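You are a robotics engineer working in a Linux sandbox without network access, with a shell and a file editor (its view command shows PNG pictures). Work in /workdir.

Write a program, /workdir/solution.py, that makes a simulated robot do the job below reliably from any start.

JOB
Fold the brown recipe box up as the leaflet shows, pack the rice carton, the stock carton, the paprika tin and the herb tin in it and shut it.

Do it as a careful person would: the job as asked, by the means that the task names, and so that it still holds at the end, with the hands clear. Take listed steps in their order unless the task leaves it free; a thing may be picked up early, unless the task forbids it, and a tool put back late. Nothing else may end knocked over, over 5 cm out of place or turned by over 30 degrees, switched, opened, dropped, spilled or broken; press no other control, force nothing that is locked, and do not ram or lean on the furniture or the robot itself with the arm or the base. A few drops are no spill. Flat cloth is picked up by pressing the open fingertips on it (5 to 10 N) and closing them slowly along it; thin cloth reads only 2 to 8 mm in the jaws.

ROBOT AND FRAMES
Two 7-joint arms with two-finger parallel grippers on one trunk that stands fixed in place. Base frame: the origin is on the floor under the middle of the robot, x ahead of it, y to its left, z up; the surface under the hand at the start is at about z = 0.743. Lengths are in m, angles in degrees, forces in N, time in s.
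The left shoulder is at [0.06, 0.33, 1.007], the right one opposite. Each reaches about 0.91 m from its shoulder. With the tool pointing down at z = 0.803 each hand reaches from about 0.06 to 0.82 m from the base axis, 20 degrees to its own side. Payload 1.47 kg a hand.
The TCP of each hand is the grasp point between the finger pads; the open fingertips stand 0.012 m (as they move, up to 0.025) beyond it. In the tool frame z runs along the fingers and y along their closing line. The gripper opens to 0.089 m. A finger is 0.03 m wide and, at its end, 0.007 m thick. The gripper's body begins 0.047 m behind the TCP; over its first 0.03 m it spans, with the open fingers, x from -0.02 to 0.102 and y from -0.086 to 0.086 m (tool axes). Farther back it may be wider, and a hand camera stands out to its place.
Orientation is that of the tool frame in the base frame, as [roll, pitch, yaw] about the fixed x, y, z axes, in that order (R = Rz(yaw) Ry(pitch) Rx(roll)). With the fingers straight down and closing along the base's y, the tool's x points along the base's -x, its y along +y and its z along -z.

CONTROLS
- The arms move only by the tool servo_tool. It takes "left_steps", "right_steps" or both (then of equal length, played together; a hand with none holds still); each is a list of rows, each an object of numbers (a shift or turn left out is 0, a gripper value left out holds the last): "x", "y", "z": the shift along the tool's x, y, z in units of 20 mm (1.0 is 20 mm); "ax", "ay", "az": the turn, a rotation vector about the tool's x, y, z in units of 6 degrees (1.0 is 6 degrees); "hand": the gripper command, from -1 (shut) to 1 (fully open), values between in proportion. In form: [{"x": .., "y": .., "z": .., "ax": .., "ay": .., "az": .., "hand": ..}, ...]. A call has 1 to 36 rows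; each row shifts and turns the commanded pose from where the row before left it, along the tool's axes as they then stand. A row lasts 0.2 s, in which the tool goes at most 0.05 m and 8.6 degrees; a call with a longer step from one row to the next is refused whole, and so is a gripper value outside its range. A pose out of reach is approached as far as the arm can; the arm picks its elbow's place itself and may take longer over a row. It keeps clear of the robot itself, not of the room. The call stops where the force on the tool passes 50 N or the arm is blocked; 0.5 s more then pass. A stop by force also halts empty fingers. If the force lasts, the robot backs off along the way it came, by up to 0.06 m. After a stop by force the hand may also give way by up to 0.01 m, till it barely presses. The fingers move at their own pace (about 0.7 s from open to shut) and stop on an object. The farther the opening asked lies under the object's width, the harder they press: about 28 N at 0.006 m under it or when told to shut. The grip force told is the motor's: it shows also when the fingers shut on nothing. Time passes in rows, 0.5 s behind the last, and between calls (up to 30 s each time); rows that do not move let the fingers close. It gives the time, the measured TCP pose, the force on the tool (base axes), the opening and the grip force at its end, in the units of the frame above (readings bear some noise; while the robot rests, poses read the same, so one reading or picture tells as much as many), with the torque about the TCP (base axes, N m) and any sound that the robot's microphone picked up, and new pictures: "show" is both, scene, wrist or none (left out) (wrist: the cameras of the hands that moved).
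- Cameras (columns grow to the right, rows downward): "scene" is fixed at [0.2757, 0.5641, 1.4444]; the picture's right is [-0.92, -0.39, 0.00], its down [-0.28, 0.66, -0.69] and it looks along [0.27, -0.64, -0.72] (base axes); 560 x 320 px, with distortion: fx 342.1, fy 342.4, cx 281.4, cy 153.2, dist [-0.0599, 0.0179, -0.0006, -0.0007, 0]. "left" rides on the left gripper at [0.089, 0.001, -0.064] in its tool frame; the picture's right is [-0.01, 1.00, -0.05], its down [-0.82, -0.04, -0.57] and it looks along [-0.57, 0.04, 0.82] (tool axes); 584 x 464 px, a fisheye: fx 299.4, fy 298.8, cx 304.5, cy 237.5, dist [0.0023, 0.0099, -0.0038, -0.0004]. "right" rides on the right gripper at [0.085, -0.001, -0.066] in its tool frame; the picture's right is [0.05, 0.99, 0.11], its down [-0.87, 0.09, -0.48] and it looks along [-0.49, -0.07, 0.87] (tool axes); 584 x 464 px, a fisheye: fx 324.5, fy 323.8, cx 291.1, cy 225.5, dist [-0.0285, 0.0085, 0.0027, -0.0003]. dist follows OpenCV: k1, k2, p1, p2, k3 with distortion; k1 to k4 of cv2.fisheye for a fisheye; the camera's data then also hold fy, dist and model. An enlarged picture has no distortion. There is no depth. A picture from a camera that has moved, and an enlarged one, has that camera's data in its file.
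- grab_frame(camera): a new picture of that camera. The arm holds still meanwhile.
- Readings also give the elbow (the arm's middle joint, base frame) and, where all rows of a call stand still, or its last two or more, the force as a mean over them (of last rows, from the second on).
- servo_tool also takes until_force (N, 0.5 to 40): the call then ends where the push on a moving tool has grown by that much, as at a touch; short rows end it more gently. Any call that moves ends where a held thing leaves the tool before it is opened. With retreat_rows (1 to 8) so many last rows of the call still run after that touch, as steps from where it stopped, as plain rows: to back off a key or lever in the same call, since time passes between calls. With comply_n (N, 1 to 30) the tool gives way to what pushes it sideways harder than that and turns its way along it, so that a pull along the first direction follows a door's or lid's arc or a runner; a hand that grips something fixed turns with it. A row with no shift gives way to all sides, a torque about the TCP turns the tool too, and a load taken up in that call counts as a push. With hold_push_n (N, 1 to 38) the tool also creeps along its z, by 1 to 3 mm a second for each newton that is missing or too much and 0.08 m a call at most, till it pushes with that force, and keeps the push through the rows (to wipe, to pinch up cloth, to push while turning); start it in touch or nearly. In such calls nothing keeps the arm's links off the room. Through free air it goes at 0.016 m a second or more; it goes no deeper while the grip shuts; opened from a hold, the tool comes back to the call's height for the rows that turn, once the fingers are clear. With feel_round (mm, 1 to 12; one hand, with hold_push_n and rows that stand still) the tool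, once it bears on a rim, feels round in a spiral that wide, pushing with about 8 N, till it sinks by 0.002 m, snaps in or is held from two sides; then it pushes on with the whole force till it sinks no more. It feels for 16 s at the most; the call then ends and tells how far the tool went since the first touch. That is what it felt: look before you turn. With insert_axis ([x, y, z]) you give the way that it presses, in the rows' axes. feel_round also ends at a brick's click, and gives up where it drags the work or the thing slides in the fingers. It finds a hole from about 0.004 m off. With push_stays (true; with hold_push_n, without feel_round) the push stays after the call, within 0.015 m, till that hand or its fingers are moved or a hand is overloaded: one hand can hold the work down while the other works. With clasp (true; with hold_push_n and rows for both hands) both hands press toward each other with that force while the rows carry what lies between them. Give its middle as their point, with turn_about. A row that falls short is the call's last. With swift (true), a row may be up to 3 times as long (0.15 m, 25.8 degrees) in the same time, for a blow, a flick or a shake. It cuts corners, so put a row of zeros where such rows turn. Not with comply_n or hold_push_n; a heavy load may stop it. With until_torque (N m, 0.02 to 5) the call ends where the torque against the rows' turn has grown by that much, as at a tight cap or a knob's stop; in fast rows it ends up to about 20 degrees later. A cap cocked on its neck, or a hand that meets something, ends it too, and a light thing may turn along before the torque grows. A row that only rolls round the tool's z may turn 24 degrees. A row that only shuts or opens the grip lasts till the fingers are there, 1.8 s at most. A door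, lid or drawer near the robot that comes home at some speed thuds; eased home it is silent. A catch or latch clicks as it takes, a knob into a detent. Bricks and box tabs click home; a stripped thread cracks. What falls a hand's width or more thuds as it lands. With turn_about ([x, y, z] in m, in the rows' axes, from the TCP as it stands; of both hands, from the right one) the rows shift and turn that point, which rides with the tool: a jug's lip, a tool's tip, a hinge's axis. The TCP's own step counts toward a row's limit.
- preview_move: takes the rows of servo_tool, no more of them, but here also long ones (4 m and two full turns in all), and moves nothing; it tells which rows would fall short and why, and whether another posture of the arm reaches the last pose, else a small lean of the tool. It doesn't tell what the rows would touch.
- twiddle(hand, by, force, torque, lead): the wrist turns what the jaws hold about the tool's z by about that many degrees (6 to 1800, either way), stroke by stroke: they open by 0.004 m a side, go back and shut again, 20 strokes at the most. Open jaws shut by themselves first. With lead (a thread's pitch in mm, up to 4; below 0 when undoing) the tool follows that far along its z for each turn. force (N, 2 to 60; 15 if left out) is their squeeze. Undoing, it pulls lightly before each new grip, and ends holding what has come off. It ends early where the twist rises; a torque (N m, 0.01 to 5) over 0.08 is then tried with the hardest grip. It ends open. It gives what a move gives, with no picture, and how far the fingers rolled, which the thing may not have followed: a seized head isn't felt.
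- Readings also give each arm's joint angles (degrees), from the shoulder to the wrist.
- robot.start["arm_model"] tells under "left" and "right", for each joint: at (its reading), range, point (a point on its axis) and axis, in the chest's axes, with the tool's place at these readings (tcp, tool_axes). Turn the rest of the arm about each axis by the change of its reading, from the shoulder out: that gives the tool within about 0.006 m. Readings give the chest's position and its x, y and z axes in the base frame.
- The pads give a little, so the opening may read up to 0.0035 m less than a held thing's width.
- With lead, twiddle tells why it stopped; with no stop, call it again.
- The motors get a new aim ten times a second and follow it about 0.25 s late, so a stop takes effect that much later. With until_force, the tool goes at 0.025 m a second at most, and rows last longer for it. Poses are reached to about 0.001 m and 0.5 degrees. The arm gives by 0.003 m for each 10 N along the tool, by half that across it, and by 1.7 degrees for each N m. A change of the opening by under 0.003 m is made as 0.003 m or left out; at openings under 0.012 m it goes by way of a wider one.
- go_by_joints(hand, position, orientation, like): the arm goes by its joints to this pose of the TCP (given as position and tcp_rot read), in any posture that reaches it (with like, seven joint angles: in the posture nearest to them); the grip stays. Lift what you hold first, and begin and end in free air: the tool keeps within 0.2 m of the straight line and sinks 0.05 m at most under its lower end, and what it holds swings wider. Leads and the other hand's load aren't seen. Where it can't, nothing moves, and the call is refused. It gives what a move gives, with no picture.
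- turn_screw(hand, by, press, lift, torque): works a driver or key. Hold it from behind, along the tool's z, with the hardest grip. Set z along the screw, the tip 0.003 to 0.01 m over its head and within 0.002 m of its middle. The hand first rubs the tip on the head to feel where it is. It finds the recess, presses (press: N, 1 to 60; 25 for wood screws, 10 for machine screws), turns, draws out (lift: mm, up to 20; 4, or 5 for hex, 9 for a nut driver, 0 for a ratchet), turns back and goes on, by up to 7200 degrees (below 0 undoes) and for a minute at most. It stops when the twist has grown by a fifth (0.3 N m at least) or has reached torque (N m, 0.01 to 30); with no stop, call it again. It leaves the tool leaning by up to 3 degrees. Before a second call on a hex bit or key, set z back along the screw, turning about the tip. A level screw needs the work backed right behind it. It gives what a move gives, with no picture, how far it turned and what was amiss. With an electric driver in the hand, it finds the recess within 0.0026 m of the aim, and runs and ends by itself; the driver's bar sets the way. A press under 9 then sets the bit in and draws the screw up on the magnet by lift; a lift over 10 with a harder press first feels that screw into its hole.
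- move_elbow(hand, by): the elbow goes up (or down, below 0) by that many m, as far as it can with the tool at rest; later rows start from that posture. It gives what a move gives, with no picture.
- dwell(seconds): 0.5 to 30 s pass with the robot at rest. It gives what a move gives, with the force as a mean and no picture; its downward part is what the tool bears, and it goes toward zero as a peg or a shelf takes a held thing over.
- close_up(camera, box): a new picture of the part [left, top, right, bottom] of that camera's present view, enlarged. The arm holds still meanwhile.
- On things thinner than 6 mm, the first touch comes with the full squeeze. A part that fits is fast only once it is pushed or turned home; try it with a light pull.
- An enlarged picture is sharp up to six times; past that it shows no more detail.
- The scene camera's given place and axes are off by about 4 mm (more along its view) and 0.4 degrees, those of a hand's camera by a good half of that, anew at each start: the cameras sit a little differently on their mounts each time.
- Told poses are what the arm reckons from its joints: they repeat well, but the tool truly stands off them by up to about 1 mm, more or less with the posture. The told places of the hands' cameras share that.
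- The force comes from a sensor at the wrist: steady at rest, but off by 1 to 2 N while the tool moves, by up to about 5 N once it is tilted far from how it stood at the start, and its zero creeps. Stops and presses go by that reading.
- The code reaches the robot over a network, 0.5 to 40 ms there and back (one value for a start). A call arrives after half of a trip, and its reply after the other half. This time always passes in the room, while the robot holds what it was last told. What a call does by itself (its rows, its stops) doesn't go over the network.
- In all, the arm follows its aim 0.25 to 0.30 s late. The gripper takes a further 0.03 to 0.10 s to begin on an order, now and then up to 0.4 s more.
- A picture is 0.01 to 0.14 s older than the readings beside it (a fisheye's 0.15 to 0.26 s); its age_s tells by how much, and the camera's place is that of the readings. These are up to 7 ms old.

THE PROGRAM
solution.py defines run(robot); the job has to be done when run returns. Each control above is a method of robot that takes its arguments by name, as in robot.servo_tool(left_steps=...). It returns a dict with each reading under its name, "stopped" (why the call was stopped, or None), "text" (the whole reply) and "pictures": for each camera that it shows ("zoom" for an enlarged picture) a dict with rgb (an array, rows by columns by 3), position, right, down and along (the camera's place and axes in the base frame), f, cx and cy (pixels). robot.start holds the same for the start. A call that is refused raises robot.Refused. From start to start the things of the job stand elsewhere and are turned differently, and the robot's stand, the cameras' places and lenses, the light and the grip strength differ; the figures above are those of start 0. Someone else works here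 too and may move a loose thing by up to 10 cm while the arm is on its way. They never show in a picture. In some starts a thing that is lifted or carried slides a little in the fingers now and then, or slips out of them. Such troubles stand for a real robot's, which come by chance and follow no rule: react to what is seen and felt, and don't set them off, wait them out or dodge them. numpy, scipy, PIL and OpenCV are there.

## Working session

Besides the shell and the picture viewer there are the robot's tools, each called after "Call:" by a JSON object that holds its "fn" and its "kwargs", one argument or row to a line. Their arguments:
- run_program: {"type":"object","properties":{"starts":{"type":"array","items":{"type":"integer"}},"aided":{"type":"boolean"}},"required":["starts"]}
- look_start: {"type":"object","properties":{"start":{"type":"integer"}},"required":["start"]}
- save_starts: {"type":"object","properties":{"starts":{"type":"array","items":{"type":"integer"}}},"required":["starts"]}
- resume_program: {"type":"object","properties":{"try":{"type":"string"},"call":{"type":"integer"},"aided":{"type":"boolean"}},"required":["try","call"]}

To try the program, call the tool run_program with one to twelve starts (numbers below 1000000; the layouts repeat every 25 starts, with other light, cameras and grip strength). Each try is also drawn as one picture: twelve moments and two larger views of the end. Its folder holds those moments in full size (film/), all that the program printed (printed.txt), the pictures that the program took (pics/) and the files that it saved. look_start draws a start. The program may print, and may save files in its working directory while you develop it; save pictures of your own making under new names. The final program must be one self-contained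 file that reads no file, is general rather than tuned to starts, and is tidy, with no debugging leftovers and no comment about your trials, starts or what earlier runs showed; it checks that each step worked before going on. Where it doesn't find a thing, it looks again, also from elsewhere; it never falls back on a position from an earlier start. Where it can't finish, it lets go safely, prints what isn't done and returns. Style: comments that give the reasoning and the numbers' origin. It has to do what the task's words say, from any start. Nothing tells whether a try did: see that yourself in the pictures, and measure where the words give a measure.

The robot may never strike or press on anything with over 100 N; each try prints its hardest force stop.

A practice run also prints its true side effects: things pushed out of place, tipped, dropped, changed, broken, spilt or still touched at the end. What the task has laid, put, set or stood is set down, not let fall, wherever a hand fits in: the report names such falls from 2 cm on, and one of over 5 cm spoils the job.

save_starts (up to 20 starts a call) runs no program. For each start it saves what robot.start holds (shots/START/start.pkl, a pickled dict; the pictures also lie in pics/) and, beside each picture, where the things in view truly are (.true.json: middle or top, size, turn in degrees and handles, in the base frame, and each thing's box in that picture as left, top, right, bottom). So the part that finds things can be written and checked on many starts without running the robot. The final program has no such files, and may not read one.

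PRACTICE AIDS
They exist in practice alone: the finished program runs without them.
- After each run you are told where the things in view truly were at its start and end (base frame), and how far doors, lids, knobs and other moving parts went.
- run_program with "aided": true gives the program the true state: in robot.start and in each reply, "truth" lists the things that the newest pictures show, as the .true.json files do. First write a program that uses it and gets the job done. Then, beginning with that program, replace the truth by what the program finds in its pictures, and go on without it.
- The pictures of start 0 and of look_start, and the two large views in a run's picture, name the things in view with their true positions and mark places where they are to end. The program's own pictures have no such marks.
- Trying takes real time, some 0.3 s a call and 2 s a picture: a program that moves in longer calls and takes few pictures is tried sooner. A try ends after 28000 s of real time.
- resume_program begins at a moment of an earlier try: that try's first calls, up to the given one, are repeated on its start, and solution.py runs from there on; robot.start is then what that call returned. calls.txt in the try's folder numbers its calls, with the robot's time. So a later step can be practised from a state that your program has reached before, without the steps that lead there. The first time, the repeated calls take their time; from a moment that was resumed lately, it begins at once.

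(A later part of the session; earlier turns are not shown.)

Call:
{"fn": "run_program", "kwargs": {
  "starts": [108,112,113,109,119],
  "aided": true
}}

```text
start 108: the program ran to its end; ended at 769 s after 379 calls; force stops 0; side effects: none; picture: runs/048_start108/film.png
truly, at the start (base frame, m): brown recipe box middle [0.587, -0.031, 0.745], turned -58.0 degrees; rice carton middle [0.538, -0.268, 0.757], turned 98.0 degrees; brown recipe box inside top [0.591, -0.029, 0.746], turned -58.0 degrees; stock carton middle [0.568, 0.329, 0.756], turned 96.0 degrees; paprika tin middle [0.77, -0.277, 0.759], turned -96.0 degrees; herb tin middle [0.721, 0.26, 0.759], turned -110.0 degrees; brown recipe box front wall middle [0.507, -0.082, 0.745], turned to 0.0 degrees (shut 90.0, open 0.0); brown recipe box right front ear middle [0.579, -0.195, 0.745], turned to -0.0 degrees (shut 90.0, open 0.0); brown recipe box left inner wall middle [0.481, 0.138, 0.745], turned to 0.0 degrees (shut 90.0, open 0.0); brown recipe box left wall top middle [0.498, 0.111, 0.745], turned to 0.0 degrees (shut 90.0, open 0.0); brown recipe box left front ear middle [0.436, 0.032, 0.745], turned to -0.0 degrees (shut 90.0, open 0.0); brown recipe box left outer wall middle [0.515, 0.084, 0.745], turned to 0.0 degrees (shut 90.0, open 0.0); brown recipe box right outer wall middle [0.66, -0.147, 0.745], turned to 0.0 degrees (shut 90.0, open 0.0); brown recipe box left back ear middle [0.596, 0.132, 0.745], turned to 0.0 degrees (shut 90.0, open 0.0); brown recipe box right wall top middle [0.677, -0.174, 0.745], turned to 0.0 degrees (shut 90.0, open 0.0); brown recipe box right inner wall middle [0.694, -0.201, 0.745], turned to 0.0 degrees (shut 90.0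, open 0.0)
truly, at the end (base frame, m): brown recipe box middle [0.519, 0.023, 0.745], turned -93.0 degrees; rice carton middle [0.514, -0.026, 0.76], turned -93.0 degrees; brown recipe box inside top [0.523, 0.023, 0.746], turned -93.0 degrees; stock carton middle [0.52, 0.084, 0.759], turned -95.0 degrees; herb tin middle [0.482, 0.035, 0.762], turned -159.0 degrees; brown recipe box tuck flap middle [0.454, 0.026, 0.867], turned to 55.7 degrees (shut 90.0, open 0.0); brown recipe box right lid wing middle [0.513, -0.072, 0.823], turned to 91.3 degrees (shut 90.0, open 0.0); brown recipe box left lid wing middle [0.522, 0.119, 0.823], turned to 92.5 degrees (shut 90.0, open 0.0); brown recipe box right wall top middle [0.514, -0.081, 0.802], turned to 92.4 degrees (shut 90.0, open 0.0); brown recipe box left wall top middle [0.524, 0.128, 0.802], turned to 93.5 degrees (shut 90.0, open 0.0); brown recipe box right outer wall middle [0.514, -0.084, 0.774], turned to 89.5 degrees (shut 90.0, open 0.0); brown recipe box lid middle [0.531, 0.023, 0.839], turned to 54.0 degrees (shut 90.0, open 0.0); brown recipe box left outer wall middle [0.524, 0.131, 0.774], turned to 89.5 degrees (shut 90.0, open 0.0); brown recipe box front wall middle [0.452, 0.026, 0.773], turned to 89.4 degrees (shut 90.0, open 0.0); brown recipe box back wall middle [0.585, 0.02, 0.774], turned to 91.3 degrees (shut 90.0, open 0.0)
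truly, parts that move: brown recipe box front wall turns from 90 (shut) to 0 (open) degrees: 0 at the start, -4.2 to 124.7 on the way, 89.4 at the end; brown recipe box right front ear turns from 90 (shut) to 0 (open) degrees: -0 at the start, -0 to 163.4 on the way, 89.6 at the end; brown recipe box left inner wall turns from 90 (shut) to 0 (open) degrees: 0 at the start, 0 to 109.5 on the way, 85.7 at the end; brown recipe box left wall top turns from 90 (shut) to 0 (open) degrees: 0 at the start, 0 to 96.5 on the way, 93.5 at the end; brown recipe box left front ear turns from 90 (shut) to 0 (open) degrees: -0 at the start, -0 to 166.7 on the way, 89.6 at the end; brown recipe box left outer wall turns from 90 (shut) to 0 (open) degrees: 0 at the start, 0 to 90.8 on the way, 89.5 at the end; brown recipe box right outer wall turns from 90 (shut) to 0 (open) degrees: 0 at the start, 0 to 90.5 on the way, 89.5 at the end; brown recipe box left back ear turns from 90 (shut) to 0 (open) degrees: 0 at the start, -0.2 to 150.7 on the way, 89.6 at the end
The box is folded, packed and shut.

start 112: the program ran to its end; ended at 803 s after 403 calls; force stops 0; side effects: none; picture: runs/048_start112/film.png
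truly, at the start (base frame, m): brown recipe box middle [0.565, 0.113, 0.739], turned 179.0 degrees; rice carton middle [0.49, 0.329, 0.753], turned -106.0 degrees; brown recipe box inside top [0.565, 0.109, 0.741], turned 179.0 degrees; stock carton middle [0.689, -0.267, 0.752], turned -142.0 degrees; paprika tin middle [0.432, -0.278, 0.752], turned -108.0 degrees; herb tin middle [0.66, 0.269, 0.752], turned -114.0 degrees; brown recipe box right lid wing middle [0.443, -0.088, 0.739], turned to 0.0 degrees (shut 90.0, open 0.0); brown recipe box right front ear middle [0.428, 0.216, 0.739], turned to -0.0 degrees (shut 90.0, open 0.0); brown recipe box tuck flap middle [0.559, -0.185, 0.739], turned to 0.0 degrees (shut 90.0, open 0.0); brown recipe box lid middle [0.561, -0.089, 0.739], turned to 0.0 degrees (shut 90.0, open 0.0); brown recipe box front wall middle [0.566, 0.215, 0.739], turned to 0.0 degrees (shut 90.0, open 0.0); brown recipe box right back ear middle [0.425, 0.015, 0.739], turned to 0.0 degrees (shut 90.0, open 0.0); brown recipe box right outer wall middle [0.427, 0.116, 0.739], turned to -0.0 degrees (shut 90.0, open 0.0); brown recipe box right wall top middle [0.395, 0.116, 0.739], turned to 0.0 degrees (shut 90.0, open 0.0); brown recipe box right inner wall middle [0.364, 0.117, 0.739], turned to -0.0 degrees (shut 90.0, open 0.0); brown recipe box back wall middle [0.563, 0.011, 0.739], turned to -0.0 degrees (shut 90.0, open 0.0)
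truly, at the end (base frame, m): brown recipe box middle [0.504, 0.026, 0.739], turned -96.0 degrees; rice carton middle [0.503, 0.074, 0.756], turned 82.0 degrees; brown recipe box inside top [0.509, 0.025, 0.741], turned -96.0 degrees; stock carton middle [0.493, -0.033, 0.755], turned -96.0 degrees; herb tin middle [0.455, 0.022, 0.755], turned -173.0 degrees; brown recipe box tuck flap middle [0.432, 0.034, 0.869], turned to 46.0 degrees (shut 90.0, open 0.0); brown recipe box right lid wing middle [0.493, -0.07, 0.819], turned to 93.0 degrees (shut 90.0, open 0.0); brown recipe box left lid wing middle [0.514, 0.122, 0.819], turned to 92.9 degrees (shut 90.0, open 0.0); brown recipe box right wall top middle [0.493, -0.079, 0.796], turned to 92.5 degrees (shut 90.0, open 0.0); brown recipe box left wall top middle [0.516, 0.131, 0.796], turned to 93.1 degrees (shut 90.0, open 0.0); brown recipe box lid middle [0.516, 0.025, 0.836], turned to 55.5 degrees (shut 90.0, open 0.0); brown recipe box right outer wall middle [0.492, -0.082, 0.768], turned to 89.5 degrees (shut 90.0, open 0.0); brown recipe box left outer wall middle [0.516, 0.134, 0.768], turned to 89.5 degrees (shut 90.0, open 0.0); brown recipe box front wall middle [0.432, 0.034, 0.768], turned to 90.9 degrees (shut 90.0, open 0.0); brown recipe box back wall middle [0.576, 0.018, 0.768], turned to 91.3 degrees (shut 90.0, open 0.0)
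truly, parts that move: brown recipe box right lid wing turns from 90 (shut) to 0 (open) degrees: 0 at the start, 0 to 172 on the way, 93 at the end; brown recipe box right front ear turns from 90 (shut) to 0 (open) degrees: -0 at the start, -0 to 165.7 on the way, 89.6 at the end; brown recipe box tuck flap turns from 90 (shut) to 0 (open) degrees: 0 at the start, -0.8 to 92.7 on the way, 46 at the end; brown recipe box lid turns from 90 (shut) to 0 (open) degrees: 0 at the start, -1.6 to 87.1 on the way, 55.5 at the end; brown recipe box front wall turns from 90 (shut) to 0 (open) degrees: 0 at the start, -4.6 to 125 on the way, 90.9 at the end; brown recipe box right back ear turns from 90 (shut) to 0 (open) degrees: 0 at the start, -0.5 to 146.5 on the way, 89.6 at the end; brown recipe box right outer wall turns from 90 (shut) to 0 (open) degrees: -0 at the start, -0.1 to 90.5 on the way, 89.5 at the end; brown recipe box right wall top turns from 90 (shut) to 0 (open) degrees: 0 at the start, 0 to 93.9 on the way, 92.5 at the end
The box is folded, packed and shut.

start 113: the program ran to its end; ended at 499 s after 246 calls; force stops 0; side effects: none; picture: runs/048_start113/film.png
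truly, at the start (base frame, m): brown recipe box middle [0.5, 0.071, 0.746], turned -85.0 degrees; rice carton middle [0.554, -0.21, 0.758], turned -102.0 degrees; brown recipe box inside top [0.505, 0.071, 0.747], turned -85.0 degrees; stock carton middle [0.421, 0.398, 0.756], turned -101.0 degrees; paprika tin middle [0.663, 0.35, 0.758], turned -82.0 degrees; herb tin middle [0.679, -0.154, 0.758], turned -81.0 degrees; brown recipe box right front ear middle [0.413, -0.075, 0.746], turned to -0.0 degrees (shut 90.0, open 0.0); brown recipe box right wall top middle [0.515, -0.104, 0.746], turned to 0.0 degrees (shut 90.0, open 0.0); brown recipe box right inner wall middle [0.518, -0.138, 0.746], turned to 0.0 degrees (shut 90.0, open 0.0); brown recipe box right outer wall middle [0.512, -0.07, 0.746], turned to 0.0 degrees (shut 90.0, open 0.0); brown recipe box left front ear middle [0.39, 0.2, 0.746], turned to -0.0 degrees (shut 90.0, open 0.0); brown recipe box left outer wall middle [0.489, 0.212, 0.746], turned to 0.0 degrees (shut 90.0, open 0.0); brown recipe box left wall top middle [0.486, 0.246, 0.746], turned to 0.0 degrees (shut 90.0, open 0.0); brown recipe box left inner wall middle [0.483, 0.28, 0.746], turned to 0.0 degrees (shut 90.0, open 0.0); brown recipe box right back ear middle [0.611, -0.058, 0.746], turned to 0.0 degrees (shut 90.0, open 0.0); brown recipe box front wall middle [0.4, 0.063, 0.746], turned to 0.0 degrees (shut 90.0, open 0.0)
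truly, at the end (base frame, m): brown recipe box middle [0.46, -0.202, 0.746], turned -88.0 degrees; rice carton middle [0.737, -0.234, 0.758], turned 94.0 degrees; brown recipe box inside top [0.464, -0.202, 0.747], turned -88.0 degrees; stock carton middle [0.469, -0.123, 0.759], turned 91.0 degrees; paprika tin middle [0.528, 0.054, 0.758], turned -122.0 degrees; herb tin middle [0.679, -0.154, 0.758], turned -81.0 degrees; brown recipe box right lid wing middle [0.53, -0.322, 0.877], turned to 0.0 degrees (shut 90.0, open 0.0); brown recipe box right wall top middle [0.463, -0.309, 0.808], turned to 92.5 degrees (shut 90.0, open 0.0); brown recipe box tuck flap middle [0.523, -0.2, 0.971], turned to -0.0 degrees (shut 90.0, open 0.0); brown recipe box right outer wall middle [0.463, -0.312, 0.777], turned to 89.6 degrees (shut 90.0, open 0.0); brown recipe box right inner wall middle [0.463, -0.305, 0.777], turned to 86.8 degrees (shut 90.0, open 0.0); brown recipe box lid middle [0.526, -0.2, 0.876], turned to 0.9 degrees (shut 90.0, open 0.0); brown recipe box right back ear middle [0.501, -0.308, 0.775], turned to 89.6 degrees (shut 90.0, open 0.0); brown recipe box front wall middle [0.39, -0.205, 0.776], turned to 89.5 degrees (shut 90.0, open 0.0); brown recipe box back wall middle [0.529, -0.2, 0.777], turned to 91.0 degrees (shut 90.0, open 0.0); brown recipe box left lid wing middle [0.518, -0.079, 0.877], turned to 9.4 degrees (shut 90.0, open 0.0)
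truly, parts that move: brown recipe box right front ear turns from 90 (shut) to 0 (open) degrees: -0 at the start, -0 to 163.1 on the way, 89.6 at the end; brown recipe box right wall top turns from 90 (shut) to 0 (open) degrees: 0 at the start, 0 to 94 on the way, 92.5 at the end; brown recipe box right inner wall turns from 90 (shut) to 0 (open) degrees: 0 at the start, 0 to 110.1 on the way, 86.8 at the end; brown recipe box right outer wall turns from 90 (shut) to 0 (open) degrees: 0 at the start, 0 to 90.4 on the way, 89.6 at the end; brown recipe box left front ear turns from 90 (shut) to 0 (open) degrees: -0 at the start, -0 to 164.2 on the way, 89.6 at the end; brown recipe box left outer wall turns from 90 (shut) to 0 (open) degrees: 0 at the start, -0.1 to 90.6 on the way, 89.6 at the end; brown recipe box left wall top turns from 90 (shut) to 0 (open) degrees: 0 at the start, 0 to 94.3 on the way, 92.6 at the end; brown recipe box left inner wall turns from 90 (shut) to 0 (open) degrees: 0 at the start, 0 to 109.9 on the way, 86.8 at the end
Stopped: the box does not look as it should. Not done: packing the goods, folding the lid's wings, shutting the lid.

start 109: the program ran to its end; ended at 388 s after 179 calls; force stops 0; side effects: gift box right side is still touched; gift box right inner is still touched; picture: runs/048_start109/film.png
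truly, at the start (base frame, m): brown recipe box middle [0.55, -0.055, 0.74], turned -100.0 degrees; rice carton middle [0.606, 0.207, 0.754], turned -107.0 degrees; brown recipe box inside top [0.554, -0.055, 0.742], turned -100.0 degrees; stock carton middle [0.714, -0.392, 0.752], turned 128.0 degrees; paprika tin middle [0.53, -0.419, 0.753], turned -84.0 degrees; herb tin middle [0.792, 0.104, 0.753], turned -112.0 degrees; brown recipe box right inner wall middle [0.516, -0.254, 0.74], turned to 0.0 degrees (shut 90.0, open 0.0); brown recipe box right wall top middle [0.522, -0.219, 0.74], turned to 0.0 degrees (shut 90.0, open 0.0); brown recipe box right front ear middle [0.43, -0.161, 0.74], turned to -0.0 degrees (shut 90.0, open 0.0); brown recipe box right outer wall middle [0.528, -0.184, 0.74], turned to 0.0 degrees (shut 90.0, open 0.0); brown recipe box left front ear middle [0.473, 0.086, 0.74], turned to -0.0 degrees (shut 90.0, open 0.0); brown recipe box left outer wall middle [0.572, 0.075, 0.74], turned to 0.0 degrees (shut 90.0, open 0.0); brown recipe box left wall top middle [0.578, 0.11, 0.74], turned to 0.0 degrees (shut 90.0, open 0.0); brown recipe box left inner wall middle [0.584, 0.145, 0.74], turned to 0.0 degrees (shut 90.0, open 0.0); brown recipe box front wall middle [0.45, -0.037, 0.74], turned to 0.0 degrees (shut 90.0, open 0.0); brown recipe box right back ear middle [0.628, -0.195, 0.74], turned to 0.0 degrees (shut 90.0, open 0.0)
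truly, at the end (base frame, m): brown recipe box middle [0.528, -0.038, 0.74], turned -96.0 degrees; rice carton middle [0.703, 0.182, 0.754], turned 174.0 degrees; brown recipe box inside top [0.532, -0.038, 0.742], turned -96.0 degrees; stock carton middle [0.714, -0.392, 0.752], turned 128.0 degrees; paprika tin middle [0.53, -0.419, 0.753], turned -84.0 degrees; herb tin middle [0.792, 0.104, 0.753], turned -112.0 degrees; brown recipe box right inner wall middle [0.518, -0.129, 0.776], turned to 109.9 degrees (shut 90.0, open 0.0); brown recipe box right outer wall middle [0.518, -0.135, 0.773], turned to 90.0 degrees (shut 90.0, open 0.0); brown recipe box right front ear middle [0.478, -0.128, 0.774], turned to 89.6 degrees (shut 90.0, open 0.0); brown recipe box right wall top middle [0.518, -0.132, 0.807], turned to 70.1 degrees (shut 90.0, open 0.0); brown recipe box left wall top middle [0.538, 0.057, 0.806], turned to 93.5 degrees (shut 90.0, open 0.0); brown recipe box right back ear middle [0.558, -0.136, 0.774], turned to 89.6 degrees (shut 90.0, open 0.0); brown recipe box left inner wall middle [0.537, 0.053, 0.773], turned to 85.9 degrees (shut 90.0, open 0.0); brown recipe box left outer wall middle [0.538, 0.06, 0.773], turned to 89.6 degrees (shut 90.0, open 0.0); brown recipe box left front ear middle [0.498, 0.061, 0.774], turned to 89.6 degrees (shut 90.0, open 0.0); brown recipe box left lid wing middle [0.618, 0.065, 0.874], turned to 0.0 degrees (shut 90.0, open 0.0)
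truly, parts that move: brown recipe box right inner wall turns from 90 (shut) to 0 (open) degrees: 0 at the start, 0 to 110.9 on the way, 109.9 at the end; brown recipe box right wall top turns from 90 (shut) to 0 (open) degrees: 0 at the start, 0 to 77.6 on the way, 70.1 at the end; brown recipe box right front ear turns from 90 (shut) to 0 (open) degrees: -0 at the start, -0 to 163.8 on the way, 89.6 at the end; brown recipe box right outer wall turns from 90 (shut) to 0 (open) degrees: 0 at the start, 0 to 90.7 on the way, 90 at the end; brown recipe box left front ear turns from 90 (shut) to 0 (open) degrees: -0 at the start, -0 to 163.1 on the way, 89.6 at the end; brown recipe box left outer wall turns from 90 (shut) to 0 (open) degrees: 0 at the start, 0 to 90.7 on the way, 89.6 at the end; brown recipe box left wall top turns from 90 (shut) to 0 (open) degrees: 0 at the start, 0 to 94.4 on the way, 93.5 at the end; brown recipe box left inner wall turns from 90 (shut) to 0 (open) degrees: 0 at the start, 0 to 109.7 on the way, 85.9 at the end
Stopped: the tabs of the left side wall are not in their slots. Not done: rolling the side walls in, packing the goods, folding the lid's wings, shutting the lid.

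start 119: the program ran to its end; ended at 780 s after 382 calls; force stops 0; side effects: none; picture: runs/048_start119/film.png
truly, at the start (base frame, m): brown recipe box middle [0.537, -0.017, 0.747], turned -98.0 degrees; rice carton middle [0.594, 0.266, 0.761], turned -103.0 degrees; brown recipe box inside top [0.541, -0.017, 0.748], turned -98.0 degrees; stock carton middle [0.676, -0.252, 0.759], turned 14.0 degrees; paprika tin middle [0.739, 0.218, 0.76], turned -77.0 degrees; herb tin middle [0.468, -0.339, 0.76], turned -78.0 degrees; brown recipe box right inner wall middle [0.506, -0.22, 0.747], turned to 0.0 degrees (shut 90.0, open 0.0); brown recipe box right back ear middle [0.616, -0.155, 0.747], turned to 0.0 degrees (shut 90.0, open 0.0); brown recipe box right wall top middle [0.512, -0.184, 0.747], turned to 0.0 degrees (shut 90.0, open 0.0); brown recipe box right outer wall middle [0.517, -0.147, 0.747], turned to 0.0 degrees (shut 90.0, open 0.0); brown recipe box right lid wing middle [0.719, -0.158, 0.747], turned to 0.0 degrees (shut 90.0, open 0.0); brown recipe box left front ear middle [0.457, 0.121, 0.747], turned to -0.0 degrees (shut 90.0, open 0.0); brown recipe box right front ear middle [0.42, -0.126, 0.747], turned to -0.0 degrees (shut 90.0, open 0.0); brown recipe box back wall middle [0.636, -0.032, 0.747], turned to -0.0 degrees (shut 90.0, open 0.0); brown recipe box left outer wall middle [0.556, 0.114, 0.747], turned to 0.0 degrees (shut 90.0, open 0.0); brown recipe box left wall top middle [0.561, 0.15, 0.747], turned to 0.0 degrees (shut 90.0, open 0.0)
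truly, at the end (base frame, m): brown recipe box middle [0.507, -0.028, 0.747], turned -88.0 degrees; rice carton middle [0.501, 0.014, 0.764], turned 90.0 degrees; herb tin middle [0.467, -0.042, 0.763], turned -30.0 degrees; brown recipe box left wall top middle [0.504, 0.067, 0.814], turned to 92.7 degrees (shut 90.0, open 0.0); brown recipe box right wall top middle [0.51, -0.123, 0.814], turned to 92.9 degrees (shut 90.0, open 0.0); brown recipe box left lid wing middle [0.501, 0.057, 0.801], turned to 95.0 degrees (shut 90.0, open 0.0); brown recipe box right lid wing middle [0.506, -0.113, 0.801], turned to 94.8 degrees (shut 90.0, open 0.0); brown recipe box tuck flap middle [0.444, -0.03, 0.807], turned to 98.0 degrees (shut 90.0, open 0.0); brown recipe box left outer wall middle [0.504, 0.07, 0.781], turned to 89.6 degrees (shut 90.0, open 0.0); brown recipe box right outer wall middle [0.51, -0.126, 0.781], turned to 89.6 degrees (shut 90.0, open 0.0); brown recipe box lid middle [0.509, -0.028, 0.826], turned to 79.5 degrees (shut 90.0, open 0.0); brown recipe box front wall middle [0.44, -0.03, 0.78], turned to 89.8 degrees (shut 90.0, open 0.0); brown recipe box back wall middle [0.574, -0.026, 0.781], turned to 90.1 degrees (shut 90.0, open 0.0)
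truly, parts that move: brown recipe box right inner wall turns from 90 (shut) to 0 (open) degrees: 0 at the start, 0 to 109.7 on the way, 86.4 at the end; brown recipe box right back ear turns from 90 (shut) to 0 (open) degrees: 0 at the start, 0 to 143.4 on the way, 89.6 at the end; brown recipe box right wall top turns from 90 (shut) to 0 (open) degrees: 0 at the start, 0 to 94.1 on the way, 92.9 at the end; brown recipe box right outer wall turns from 90 (shut) to 0 (open) degrees: 0 at the start, 0 to 90.4 on the way, 89.6 at the end; brown recipe box right lid wing turns from 90 (shut) to 0 (open) degrees: 0 at the start, 0 to 169.6 on the way, 94.8 at the end; brown recipe box left front ear turns from 90 (shut) to 0 (open) degrees: -0 at the start, -0 to 164.3 on the way, 89.6 at the end; brown recipe box right front ear turns from 90 (shut) to 0 (open) degrees: -0 at the start, -0 to 164.2 on the way, 89.6 at the end; brown recipe box back wall turns from 90 (shut) to 0 (open) degrees: -0 at the start, -1 to 132.7 on the way, 90.1 at the end
The box is folded, packed and shut.
```

```bash
cd /workdir && wc -l src/*.py && cat src/a_base.py
```

```text
  256 src/a_base.py
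   95 src/b_box.py
  363 src/c_vision.py
  118 src/d_bench.py
  285 src/e_goods.py
  494 src/f_fold.py
   24 src/g_run.py
 1635 total
import contextlib
import re

import cv2
import numpy as np
from scipy import ndimage, optimize
from scipy.spatial.transform import Rotation

HANDS = ("left", "right")
SIDE = {"left": -1, "right": 1}
OTHER = {"left": "right", "right": "left"}
UP = np.array([0.0, 0.0, 1.0])

# The gripper, from the robot's description.
OPEN = 0.089
FINGER_WIDTH = 0.031
FINGER_END = 0.0065
# A row may go 0.05 m and 8.6 degrees; a call has 36 rows at most.
ROW_SHIFT, ROW_TURN, CALL_ROWS, ROW_TIME = 0.045, 8.3, 36, 0.2


class Trouble(Exception):
    """A step did not work and cannot be put right."""


# ---------------------------------------------------------------- geometry

def sin(degrees):
    return np.sin(np.radians(degrees))


def cos(degrees):
    return np.cos(np.radians(degrees))


def vec(*values):
    return np.array(values, float)


def unit(v):
    v = np.asarray(v, float)
    return v / np.linalg.norm(v, axis=-1, keepdims=True)


def turn(axis, degrees):
    return Rotation.from_rotvec(unit(axis) * np.radians(degrees)).as_matrix()


def wrap(degrees, period=360.0):
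    return (degrees + period / 2) % period - period / 2


def sweep(first, last, step):
    """Values from first (left out) to last, no more than step apart."""
    return np.linspace(first, last, max(1, int(np.ceil(abs(last - first) / step))) + 1)[1:]


def tip_reach(opening):
    """How far the fingertips stand beyond the TCP. They swing on 55 mm links, which gives
    the 12 mm (open) to 25 mm of the robot's description."""
    return np.sqrt(0.055 ** 2 - (opening / 2 - 0.009) ** 2) - 0.030


def finger_thickness(height):
    """From the pad's face to the finger's back, at a height above its tip (measured on the gripper)."""
    return np.interp(height, (0.040, 0.045, 0.050, 0.058), (0.013, 0.017, 0.023, 0.033))


class Pose:
    """A hand's TCP, its axes (as columns) and its opening, in the base frame."""

    def __init__(self, p, axes, opening):
        self.p, self.axes, self.opening = np.asarray(p, float), axes, opening

    def moved(self, shift):
        return Pose(self.p + shift, self.axes, self.opening)

    def opened(self, opening):
        return Pose(self.p, self.axes, opening)

    def turned(self, point, axis, degrees):
        r = turn(axis, degrees)
        return Pose(point + r @ (self.p - point), r @ self.axes, self.opening)

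    @property
    def tip(self):
        return self.p + self.axes[:, 2] * tip_reach(self.opening)

    def extent(self, direction):
        """How far the fingertips' corners stand out from their middle in a direction."""
        x, y, _ = np.abs(direction @ self.axes)
        return x * FINGER_WIDTH / 2 + y * (self.opening / 2 + FINGER_END)

    def backed(self, direction, gap=0.0):
        """Set back so that the leading corner, not the middle, is a gap short of the tip's place."""
        return self.moved(-direction * (self.extent(direction) + gap))


def hand_axes(hand, lean, spin):
    """Tool axes from a lean (the level direction in which the wrist lies from the fingertips,
    as long as the tilt in degrees) and a spin. At spin 0 the hand's camera is on the robot's
    side, at 90 toward the other hand; the last joint allows about 0 to 320 on both arms."""
    tilt = Rotation.from_rotvec(np.radians([-lean[1], lean[0], 0.0])).as_matrix()
    return tilt @ turn(UP, -SIDE[hand] * spin) @ np.diag([-1.0, 1.0, -1.0])


def lean_and_spin(hand, axes):
    """The inverse of hand_axes."""
    wrist = -axes[:, 2]
    level = np.hypot(wrist[0], wrist[1])
    lean = wrist[:2] / max(level, 1e-9) * np.degrees(np.arctan2(level, wrist[2]))
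    x = hand_axes(hand, lean, 0).T @ axes[:, 0]
    return lean, (SIDE[hand] * np.degrees(np.arctan2(x[1], x[0])) + 45) % 360 - 45


# ---------------------------------------------------------------- the arms

class Arms:
    """Moves the hands through absolute poses. Rows count from the commanded pose, not the
    measured one, so that pose is tracked here. Both hands get rows in every call, which keeps
    up the push of a hand that holds the work."""

    def __init__(self, robot):
        self.robot, self.reply = robot, robot.start
        self.aim = {hand: self.measured(hand) for hand in HANDS}
        self.zero = {hand: np.zeros(3) for hand in HANDS}
        self.heard, self.carrying = "", False

    def measured(self, hand):
        axes = Rotation.from_euler("xyz", self.reply[hand + "_tcp_rot"], degrees=True)
        return Pose(self.reply[hand + "_position"], axes.as_matrix(), self.reply[hand + "_width"])

    def tare(self, hand):
        """The wrist sensor's zero depends on the tilt, so it is taken anew before a touch."""
        self.zero[hand] = np.array(self.reply[hand + "_force"])

    def settle(self, hand):
        """For a hand in free air. The elbow wanders over many moves, which uses up the last
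        joint's range; with an upright hand the fifth joint shows how far. Relative rows add up
        their errors, by some 2 mm in a long swing. Both are put right, and the sensor is tared."""
        goal = self.aim[hand]
        if goal.axes[2, 2] < -0.99 and abs(self.reply[hand + "_joint angles"][4]) > 22:
            with contextlib.suppress(self.robot.Refused):
                self.reply = self.robot.move_elbow(hand=hand, by=0.2)
        drift = self.measured(hand).p - goal.p
        if np.linalg.norm(drift) > 0.0013 and np.linalg.norm(self.reply[hand + "_force"]) < 6:
            self.aim[hand] = goal.moved(drift)
            self.move(hand, goal)
        self.tare(hand)

    def force(self, hand):
        return np.array(self.reply[hand + "_force"]) - self.zero[hand]

    @staticmethod
    def _row(a, b):
        shift = a.axes.T @ (b.p - a.p) / 0.02
        twist = Rotation.from_matrix(a.axes.T @ b.axes).as_rotvec(degrees=True) / 6
        grip = np.clip(2 * b.opening / OPEN - 1, -1, 1)
        return dict(zip(("x", "y", "z", "ax", "ay", "az", "hand"), map(float, [*shift, *twist, grip])))

    def fill(self, paths, step=ROW_SHIFT):
        """Both hands' paths, equally long and cut into pieces that fit a row."""
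        filled = {hand: [self.aim[hand]] for hand in HANDS}
        for i in range(max(len(path) for path in paths.values())):
            legs, count = {}, 1
            for hand in HANDS:
                a = filled[hand][-1]
                b = paths[hand][i] if i < len(paths.get(hand, ())) else a
                twist = Rotation.from_matrix(a.axes.T @ b.axes).as_rotvec()
                legs[hand] = a, b, twist
                count = max(count, int(np.ceil(np.linalg.norm(b.p - a.p) / step)),
                            int(np.ceil(np.degrees(np.linalg.norm(twist)) / ROW_TURN)))
            for hand, (a, b, twist) in legs.items():
                for t in np.arange(1, count + 1) / count:
                    filled[hand].append(Pose(a.p + t * (b.p - a.p),
                                             a.axes @ Rotation.from_rotvec(t * twist).as_matrix(),
                                             a.opening + t * (b.opening - a.opening)))
        return filled

    def play(self, paths, step=ROW_SHIFT, **options):
        """Runs {hand: [poses]} together. True if an until_force touch ended it."""
        while any(paths.values()):
            filled = self.fill(paths, step)
            rows = {hand + "_steps": [self._row(a, b) for a, b in zip(poses, poses[1:CALL_ROWS + 1])]
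                    for hand, poses in filled.items()}
            self.reply = self.robot.servo_tool(**rows, **options)
            self.heard += str(self.reply.get("heard", ""))
            stopped, text = self.reply["stopped"], self.reply["text"]
            row = re.search(r"stopped in row (\d+)", text)
            done = int(row.group(1)) if row else len(rows["left_steps"])
            short = [hand for hand in HANDS if hand + " hand out of reach" in text]
            for hand, poses in filled.items():
                lost = stopped or hand in short
                self.aim[hand] = self.measured(hand).opened(poses[done].opening) if lost else poses[done]
            # The robot also stops when a flap that slides between the open fingers leaves one of them.
            false_alarm = stopped and "left the tool" in stopped and not self.carrying
            if stopped and not false_alarm and "until_force" in options:
                return True
            if short or (stopped and not false_alarm):
                raise Trouble(stopped or f"the {short[0]} hand fell short of its aim")
            paths = {hand: poses[done + (not stopped):] for hand, poses in filled.items()}
        return False

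    def move(self, hand, *poses, step=ROW_SHIFT, **options):
        return self.play({hand: list(poses)}, step, **options)

    def shift(self, hand, by, step=ROW_SHIFT):
        self.move(hand, self.aim[hand].moved(by), step=step)

    def wait(self, seconds):
        self.move("left", *[self.aim["left"]] * max(1, round(seconds / ROW_TIME)))

    def route(self, hand, goal, height, start=None):
        """Poses that go up to a fingertip height, over and down to the goal. Lean and spin change
        on the way over, so the last joint always turns the way that it can. A hand that leans
        toward its own shoulder lines up with the forearm, where the wrist flips; so the way to
        and from a lean toward the robot bulges toward the other arm."""
        start = start or self.aim[hand]
        a, b = (pose.tip + UP * max(0.0, height - pose.tip[2]) for pose in (start, goal))
        (lean_a, spin_a), (lean_b, spin_b) = (lean_and_spin(hand, pose.axes) for pose in (start, goal))
        around = any(lean[0] < -12 and SIDE[hand] * lean[1] > -12 for lean in (lean_a, lean_b))
        bulge = vec(0, SIDE[hand] * 15) * (around and np.linalg.norm(lean_b - lean_a) > 15)
        swing = np.hypot(spin_b - spin_a, np.linalg.norm(lean_b - lean_a) + 2 * np.linalg.norm(bulge))
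        count = int(max(np.linalg.norm(b - a) / ROW_SHIFT, swing / ROW_TURN) * 1.1) + 1
        poses = [start.moved(a - start.tip)]
        for t in np.arange(1, count + 1) / count:
            lean = lean_a + t * (lean_b - lean_a) + 4 * t * (1 - t) * bulge
            axes = hand_axes(hand, lean, spin_a + t * (spin_b - spin_a))
            poses.append(Pose(a + t * (b - a) - axes[:, 2] * tip_reach(goal.opening), axes, goal.opening))
        # Stops act 0.25 s late; at 12 mm a row a knock on the way down stays well under 100 N.
        return poses + [goal.moved(UP * z) for z in sweep(b[2] - goal.tip[2], 0, 0.012)]

    def reseat(self, hand, pose):
        """Goes to a pose in the posture that all later moves count on: elbow up and a little
        outward, wrist not flipped, last joint far from its ends."""
        orientation = Rotation.from_matrix(pose.axes).as_euler("xyz", degrees=True)
        self.reply = self.robot.go_by_joints(hand=hand, position=pose.p.tolist(), orientation=orientation.tolist(),
                                             like=[20, -15, -5, 130, -2, 62, -78])
        self.aim[hand] = pose.opened(self.aim[hand].opening)

    def press(self, hand, direction, newtons, travel, step=0.0015):
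        """Advances in small steps until the hand pushes with that force; False if it has gone
        the travel without. Arm and fingers together give about 1 mm for 2.2 N."""
        gone = 0.0
        for _ in range(int(travel / step) + 6):
            missing = newtons + self.force(hand) @ direction
            if abs(missing) < 0.15 * newtons + 0.3:
                return True
            if gone >= travel:
                break
            advance = np.clip(missing / 2200, -step, step)
            self.shift(hand, direction * advance)
            gone += advance
        return -self.force(hand) @ direction > 0.5 * newtons
```

```bash
cd /workdir && cat src/b_box.py src/d_bench.py src/g_run.py
```

```text
# ---------------------------------------------------------------- the box

CARD = 0.003


def cut_pattern(length, width, height):
    """The flat blank that the leaflet draws, for a box of that size. Coordinates: u along the
    box's length to the right, v from the front wall toward the lid, from the floor's middle.
    Gives {panel: (parent, a point of its crease, the way it points from there, outline)}.
    The allowances are the die's: one card thickness for each layer that a panel has to pass."""
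    a, b = length / 2, width / 2
    ear, lid = a - 0.0035, a - 0.0112
    rim = b + height
    nose = rim + width - 0.003
    ear_end, wing, tuck = ear + b - 0.0045, 0.85 * height, 0.9 * height
    inner, inner_end = a + height + 0.007, a + 2 * height + 0.0057

    def both(half):
        return half + [(-u, v) for u, v in half[::-1]]

    panels = {
        "floor": (None, (0, 0), (0, 1), both([(a, -b), (a, b)])),
        "front": ("floor", (0, -b), (0, -1), both([(ear, -rim), (ear, -b)])),
        "back": ("floor", (0, b), (0, 1), both([(ear, b), (ear, rim)])),
        "lid": ("back", (0, rim), (0, 1), both([(lid, rim), (lid, nose)])),
        "tuck": ("lid", (0, nose), (0, 1), both([
            (lid - 0.003, nose), (lid - 0.004, nose + tuck - 0.02),
            (lid - 0.010, nose + tuck - 0.006), (lid - 0.024, nose + tuck)])),
    }
    for hand, s in SIDE.items():
        half = {
            "outer": ("floor", a, [(a, -b - 0.001), (a + height, -b - 0.001),
                                   (a + height, b + 0.001), (a, b + 0.001)]),
            "top": (hand + " outer", a + height, [(a + height, 0.0025 - b), (inner, 0.0025 - b),
                                                  (inner, b - 0.0025), (a + height, b - 0.0025)]),
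            "inner": (hand + " top", inner, [(inner, 0.0025 - b), (inner_end, 0.006 - b),
                                             (inner_end, b - 0.006), (inner, b - 0.0025)]),
            "wing": ("lid", lid, [(lid, rim + 0.003), (lid + 0.15 * wing, rim + 0.0045),
                                  (lid + 0.45 * wing, rim + 0.11 * width),
                                  (lid + 0.72 * wing, rim + 0.24 * width),
                                  (lid + wing, rim + 0.44 * width), (lid + wing, nose - 0.027),
                                  (lid, nose - 0.008)]),
        }
        for wall, t in (("front", -1), ("back", 1)):
            outline = [(ear, b + 0.0035), (ear_end, b + 0.003), (ear_end, rim - 0.018),
                       (ear + 0.6 * (ear_end - ear), rim - 0.0045), (ear, rim - 0.002)]
            half[wall + " ear"] = (wall, ear, [(u, t * v) for u, v in outline[::t]])
        for name, (parent, crease, outline) in half.items():
            panels[f"{hand} {name}"] = (parent, (s * crease, 0), (s, 0), [(s * u, v) for u, v in outline[::s]])
    return panels


class Box:
    """Where the box lies, how large it is and how far each crease is folded (degrees).
    Its origin is on the table under the floor's middle; at heading 0 the lid points along x."""

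    def __init__(self, origin, heading, size, folds=None):
        self.origin, self.heading = np.array(origin, float), float(heading)
        self.length, self.width, self.height = self.size = tuple(size)
        self.folds = dict(folds or {})

    @property
    def axes(self):
        return turn(UP, self.heading - 90)

    def moved(self, origin, heading):
        return Box(origin, heading, self.size, self.folds)

    def way(self, hand, out, back, up):
        """A direction, with the first coordinate counted toward that hand's own side."""
        return self.axes @ vec(SIDE[hand] * out, back, up)

    def at(self, hand, out, back, up):
        return self.origin + self.way(hand, out, back, up)

    def pose(self, hand, tip, lean=(0, 0), spin=0, opening=0.0):
        """The hand with the middle of its fingertips at a point, leaning (outward, backward)."""
        axes = hand_axes(hand, self.way(hand, *lean, 0), spin - SIDE[hand] * self.heading)
        return Pose(tip - axes[:, 2] * tip_reach(opening), axes, opening)

    def panels(self):
        """{panel: (outline of its middle plane, normal of its inner face)} in the base frame."""
        frames, placed = {None: (self.axes, self.origin + UP * CARD / 2)}, {}
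        for name, (parent, crease, way, outline) in cut_pattern(*self.size).items():
            r, t = frames[parent]
            fold = turn((way[1], -way[0], 0), self.folds.get(name, 0.0))
            crease = vec(*crease, 0)
            r, t = frames[name] = r @ fold, t + r @ (crease - fold @ crease)
            placed[name] = np.array(outline) @ r[:, :2].T + t, r[:, 2]
        return placed

    def outlines(self):
        return [outline for outline, _ in self.panels().values()]


# ---------------------------------------------------------------- the bench

WALLS = ("front", "back", "lid")


class Bench:
    """The arms and cameras, and all that is known of the table, the box and the goods."""

    def __init__(self, robot):
        self.robot, self.arms = robot, Arms(robot)
        self.cameras = {hand: Camera() for hand in HANDS}
        self.table, self.items, self.packed, self.latest = None, {}, [], []
        # A middling mailer box on a surface at the stated height; the survey replaces all of it.
        self.box = Box((0.5, 0.0, 0.743), 0.0, (0.21, 0.136, 0.062))

    @property
    def level(self):
        return self.box.origin[2]

    def go(self, goals, height=0.1):
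        """Takes hands to poses by way of a height above the table. They take turns if their
        cameras, which stand 0.1 m out from the fingers, would meet."""
        routes = {hand: self.arms.route(hand, goal, self.level + height) for hand, goal in goals.items()}
        left, right = ([pose.p + 0.1 * pose.axes[:, 0] for pose in poses] for poses in self.arms.fill(routes).values())
        apart = np.linalg.norm(np.subtract(left, right), axis=1).min() > 0.06
        for turn_of in [routes] if apart else [{hand: routes[hand]} for hand in routes]:
            self.arms.play(turn_of)
        for hand in goals:
            self.arms.settle(hand)

    def hover(self, hand, out, back, lean, spin, up=CARD):
        """Shut fingers with their lowest corner 4 mm over a point of the box."""
        return self.box.pose(hand, self.box.at(hand, out, back, up), lean, spin).backed(-UP, 0.004)

    def press_down(self, hand, newtons, travel):
        if not self.arms.press(hand, -UP, newtons, travel, 0.006):
            raise Trouble(f"the {hand} hand found nothing to press on")

    def views(self, hands=HANDS):
        self.latest = [View(self.robot.grab_frame(camera=hand)["pictures"][hand], self.cameras[hand]) for hand in hands]
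        return self.latest

    def overhead(self, hand, x, y, spin):
        return Pose((x, -SIDE[hand] * y, self.level + 0.32), hand_axes(hand, (0, 0), spin), 0.0)

    def scan(self):
        """Pictures of the whole table. The cameras look outward, back, inward and ahead, so
        that nothing stays hidden and the errors of their mounts show."""
        views = []
        for place in ((0.55, 0.17, 90), (0.62, 0.17, 180), (0.55, 0.2, 270), (0.4, 0.17, 20)):
            self.go({hand: self.overhead(hand, *place) for hand in HANDS}, 0.29)
            views += self.views()
        return views

    def survey(self):
        for hand in HANDS:
            self.arms.reseat(hand, self.overhead(hand, 0.45, 0.27, 90))
        for _ in range(3):
            views = self.scan()
            balance(views, self.level)
            self.box, share = fit_box(views, search_box(views, self.box, range(-180, 180, 5)), height_doubt=0.01)
            if share > 0.5:
                break
        else:
            raise Trouble("the flat box is not to be seen")
        self.feel_level()
        self.box, _ = fit_box(views, self.box, reaches=(0.005, 0.003), height_doubt=1e-5)
        for name in PRINTS:
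            self.items[name] = search_item(views, name, self.level) or self.search(name)
        covered = footprint(self.box.outlines(), 0.008) | footprint([i.outline() for i in self.items.values()], 0.025)
        self.table = Table(views, self.level, covered)

    def feel_level(self):
        """A touch on the flat card gives the table's height to half a millimetre."""
        hand = "left" if self.box.origin[1] > 0 else "right"
        tip = self.box.at(hand, 0, 0.02, 0.015)
        self.go({hand: Pose(tip + UP * tip_reach(0.0), hand_axes(hand, (0, 0), 20), 0.0),
                 OTHER[hand]: self.overhead(OTHER[hand], 0.42, 0.25, 20)}, 0.05)
        if not self.arms.move(hand, self.arms.aim[hand].moved(-UP * 0.025), step=0.002, until_force=3):
            raise Trouble("the table is not at the height that the cameras show")
        self.box.origin[2] = self.arms.measured(hand).tip[2] - CARD + 0.0003
        self.arms.shift(hand, UP * 0.05)

    def search(self, name):
        for _ in range(2):
            item = search_item(self.scan(), name, self.level)
            if item:
                return item
        raise Trouble(f"the {name} is not to be seen")

    def lookout(self, hand, spin):
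        """The pose that puts the camera over the box's front corner on the hand's side. From
        there the walls stand out against the table; at spin 270 the lid is in view as well."""
        pose = self.box.pose(hand, self.box.at(hand, 0.21 if spin else 0.14, -0.09 if spin else -0.12, 0.17), spin=spin)
        return pose.moved(-0.088 * pose.axes[:, 0])

    def look(self, hands=HANDS, folds=(), spin=270):
        """Finds the box anew, with free hands."""
        self.go({hand: self.lookout(hand, spin) for hand in hands}, 0.11)
        return self.locate(hands, folds)

    def locate(self, hands, folds=()):
        """Fits the box where it should be. If it is not there, it is looked for all over the
        pictures, and then from other places."""
        views = self.views(hands)
        box, share = fit_box(views, self.box, folds)
        for again in (False, True):
            if share > 0.6 or (again and (share > 0.4 or len(hands) < 2)):
                break
            views = self.scan() if again else views
            guess = search_box(views, self.box, self.box.heading + np.arange(-40, 41, 5))
            box, share = max((box, share), fit_box(views, guess, folds), key=lambda fit: fit[1])
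        if share < 0.3:
            raise Trouble("the box does not look as it should")
        self.box = box
        return box


# ---------------------------------------------------------------- the job

STEPS = (
    ("finding the box and the goods", Bench.survey),
    ("laying the flat box out", lay_out),
    ("raising the front and back walls", raise_walls),
    ("folding the ears in", fold_ears),
    ("rolling the side walls in", fold_sides),
    ("packing the goods", pack),
    ("folding the lid's wings", fold_wings),
    ("shutting the lid", shut_lid),
)


def run(robot):
    bench = Bench(robot)
    for number, (_, step) in enumerate(STEPS):
        try:
            step(bench)
        except (Trouble, robot.Refused) as trouble:
            print(f"Stopped: {trouble}. Not done: {', '.join(name for name, _ in STEPS[number:])}.")
            break
    else:
        print("The box is folded, packed and shut.")
```

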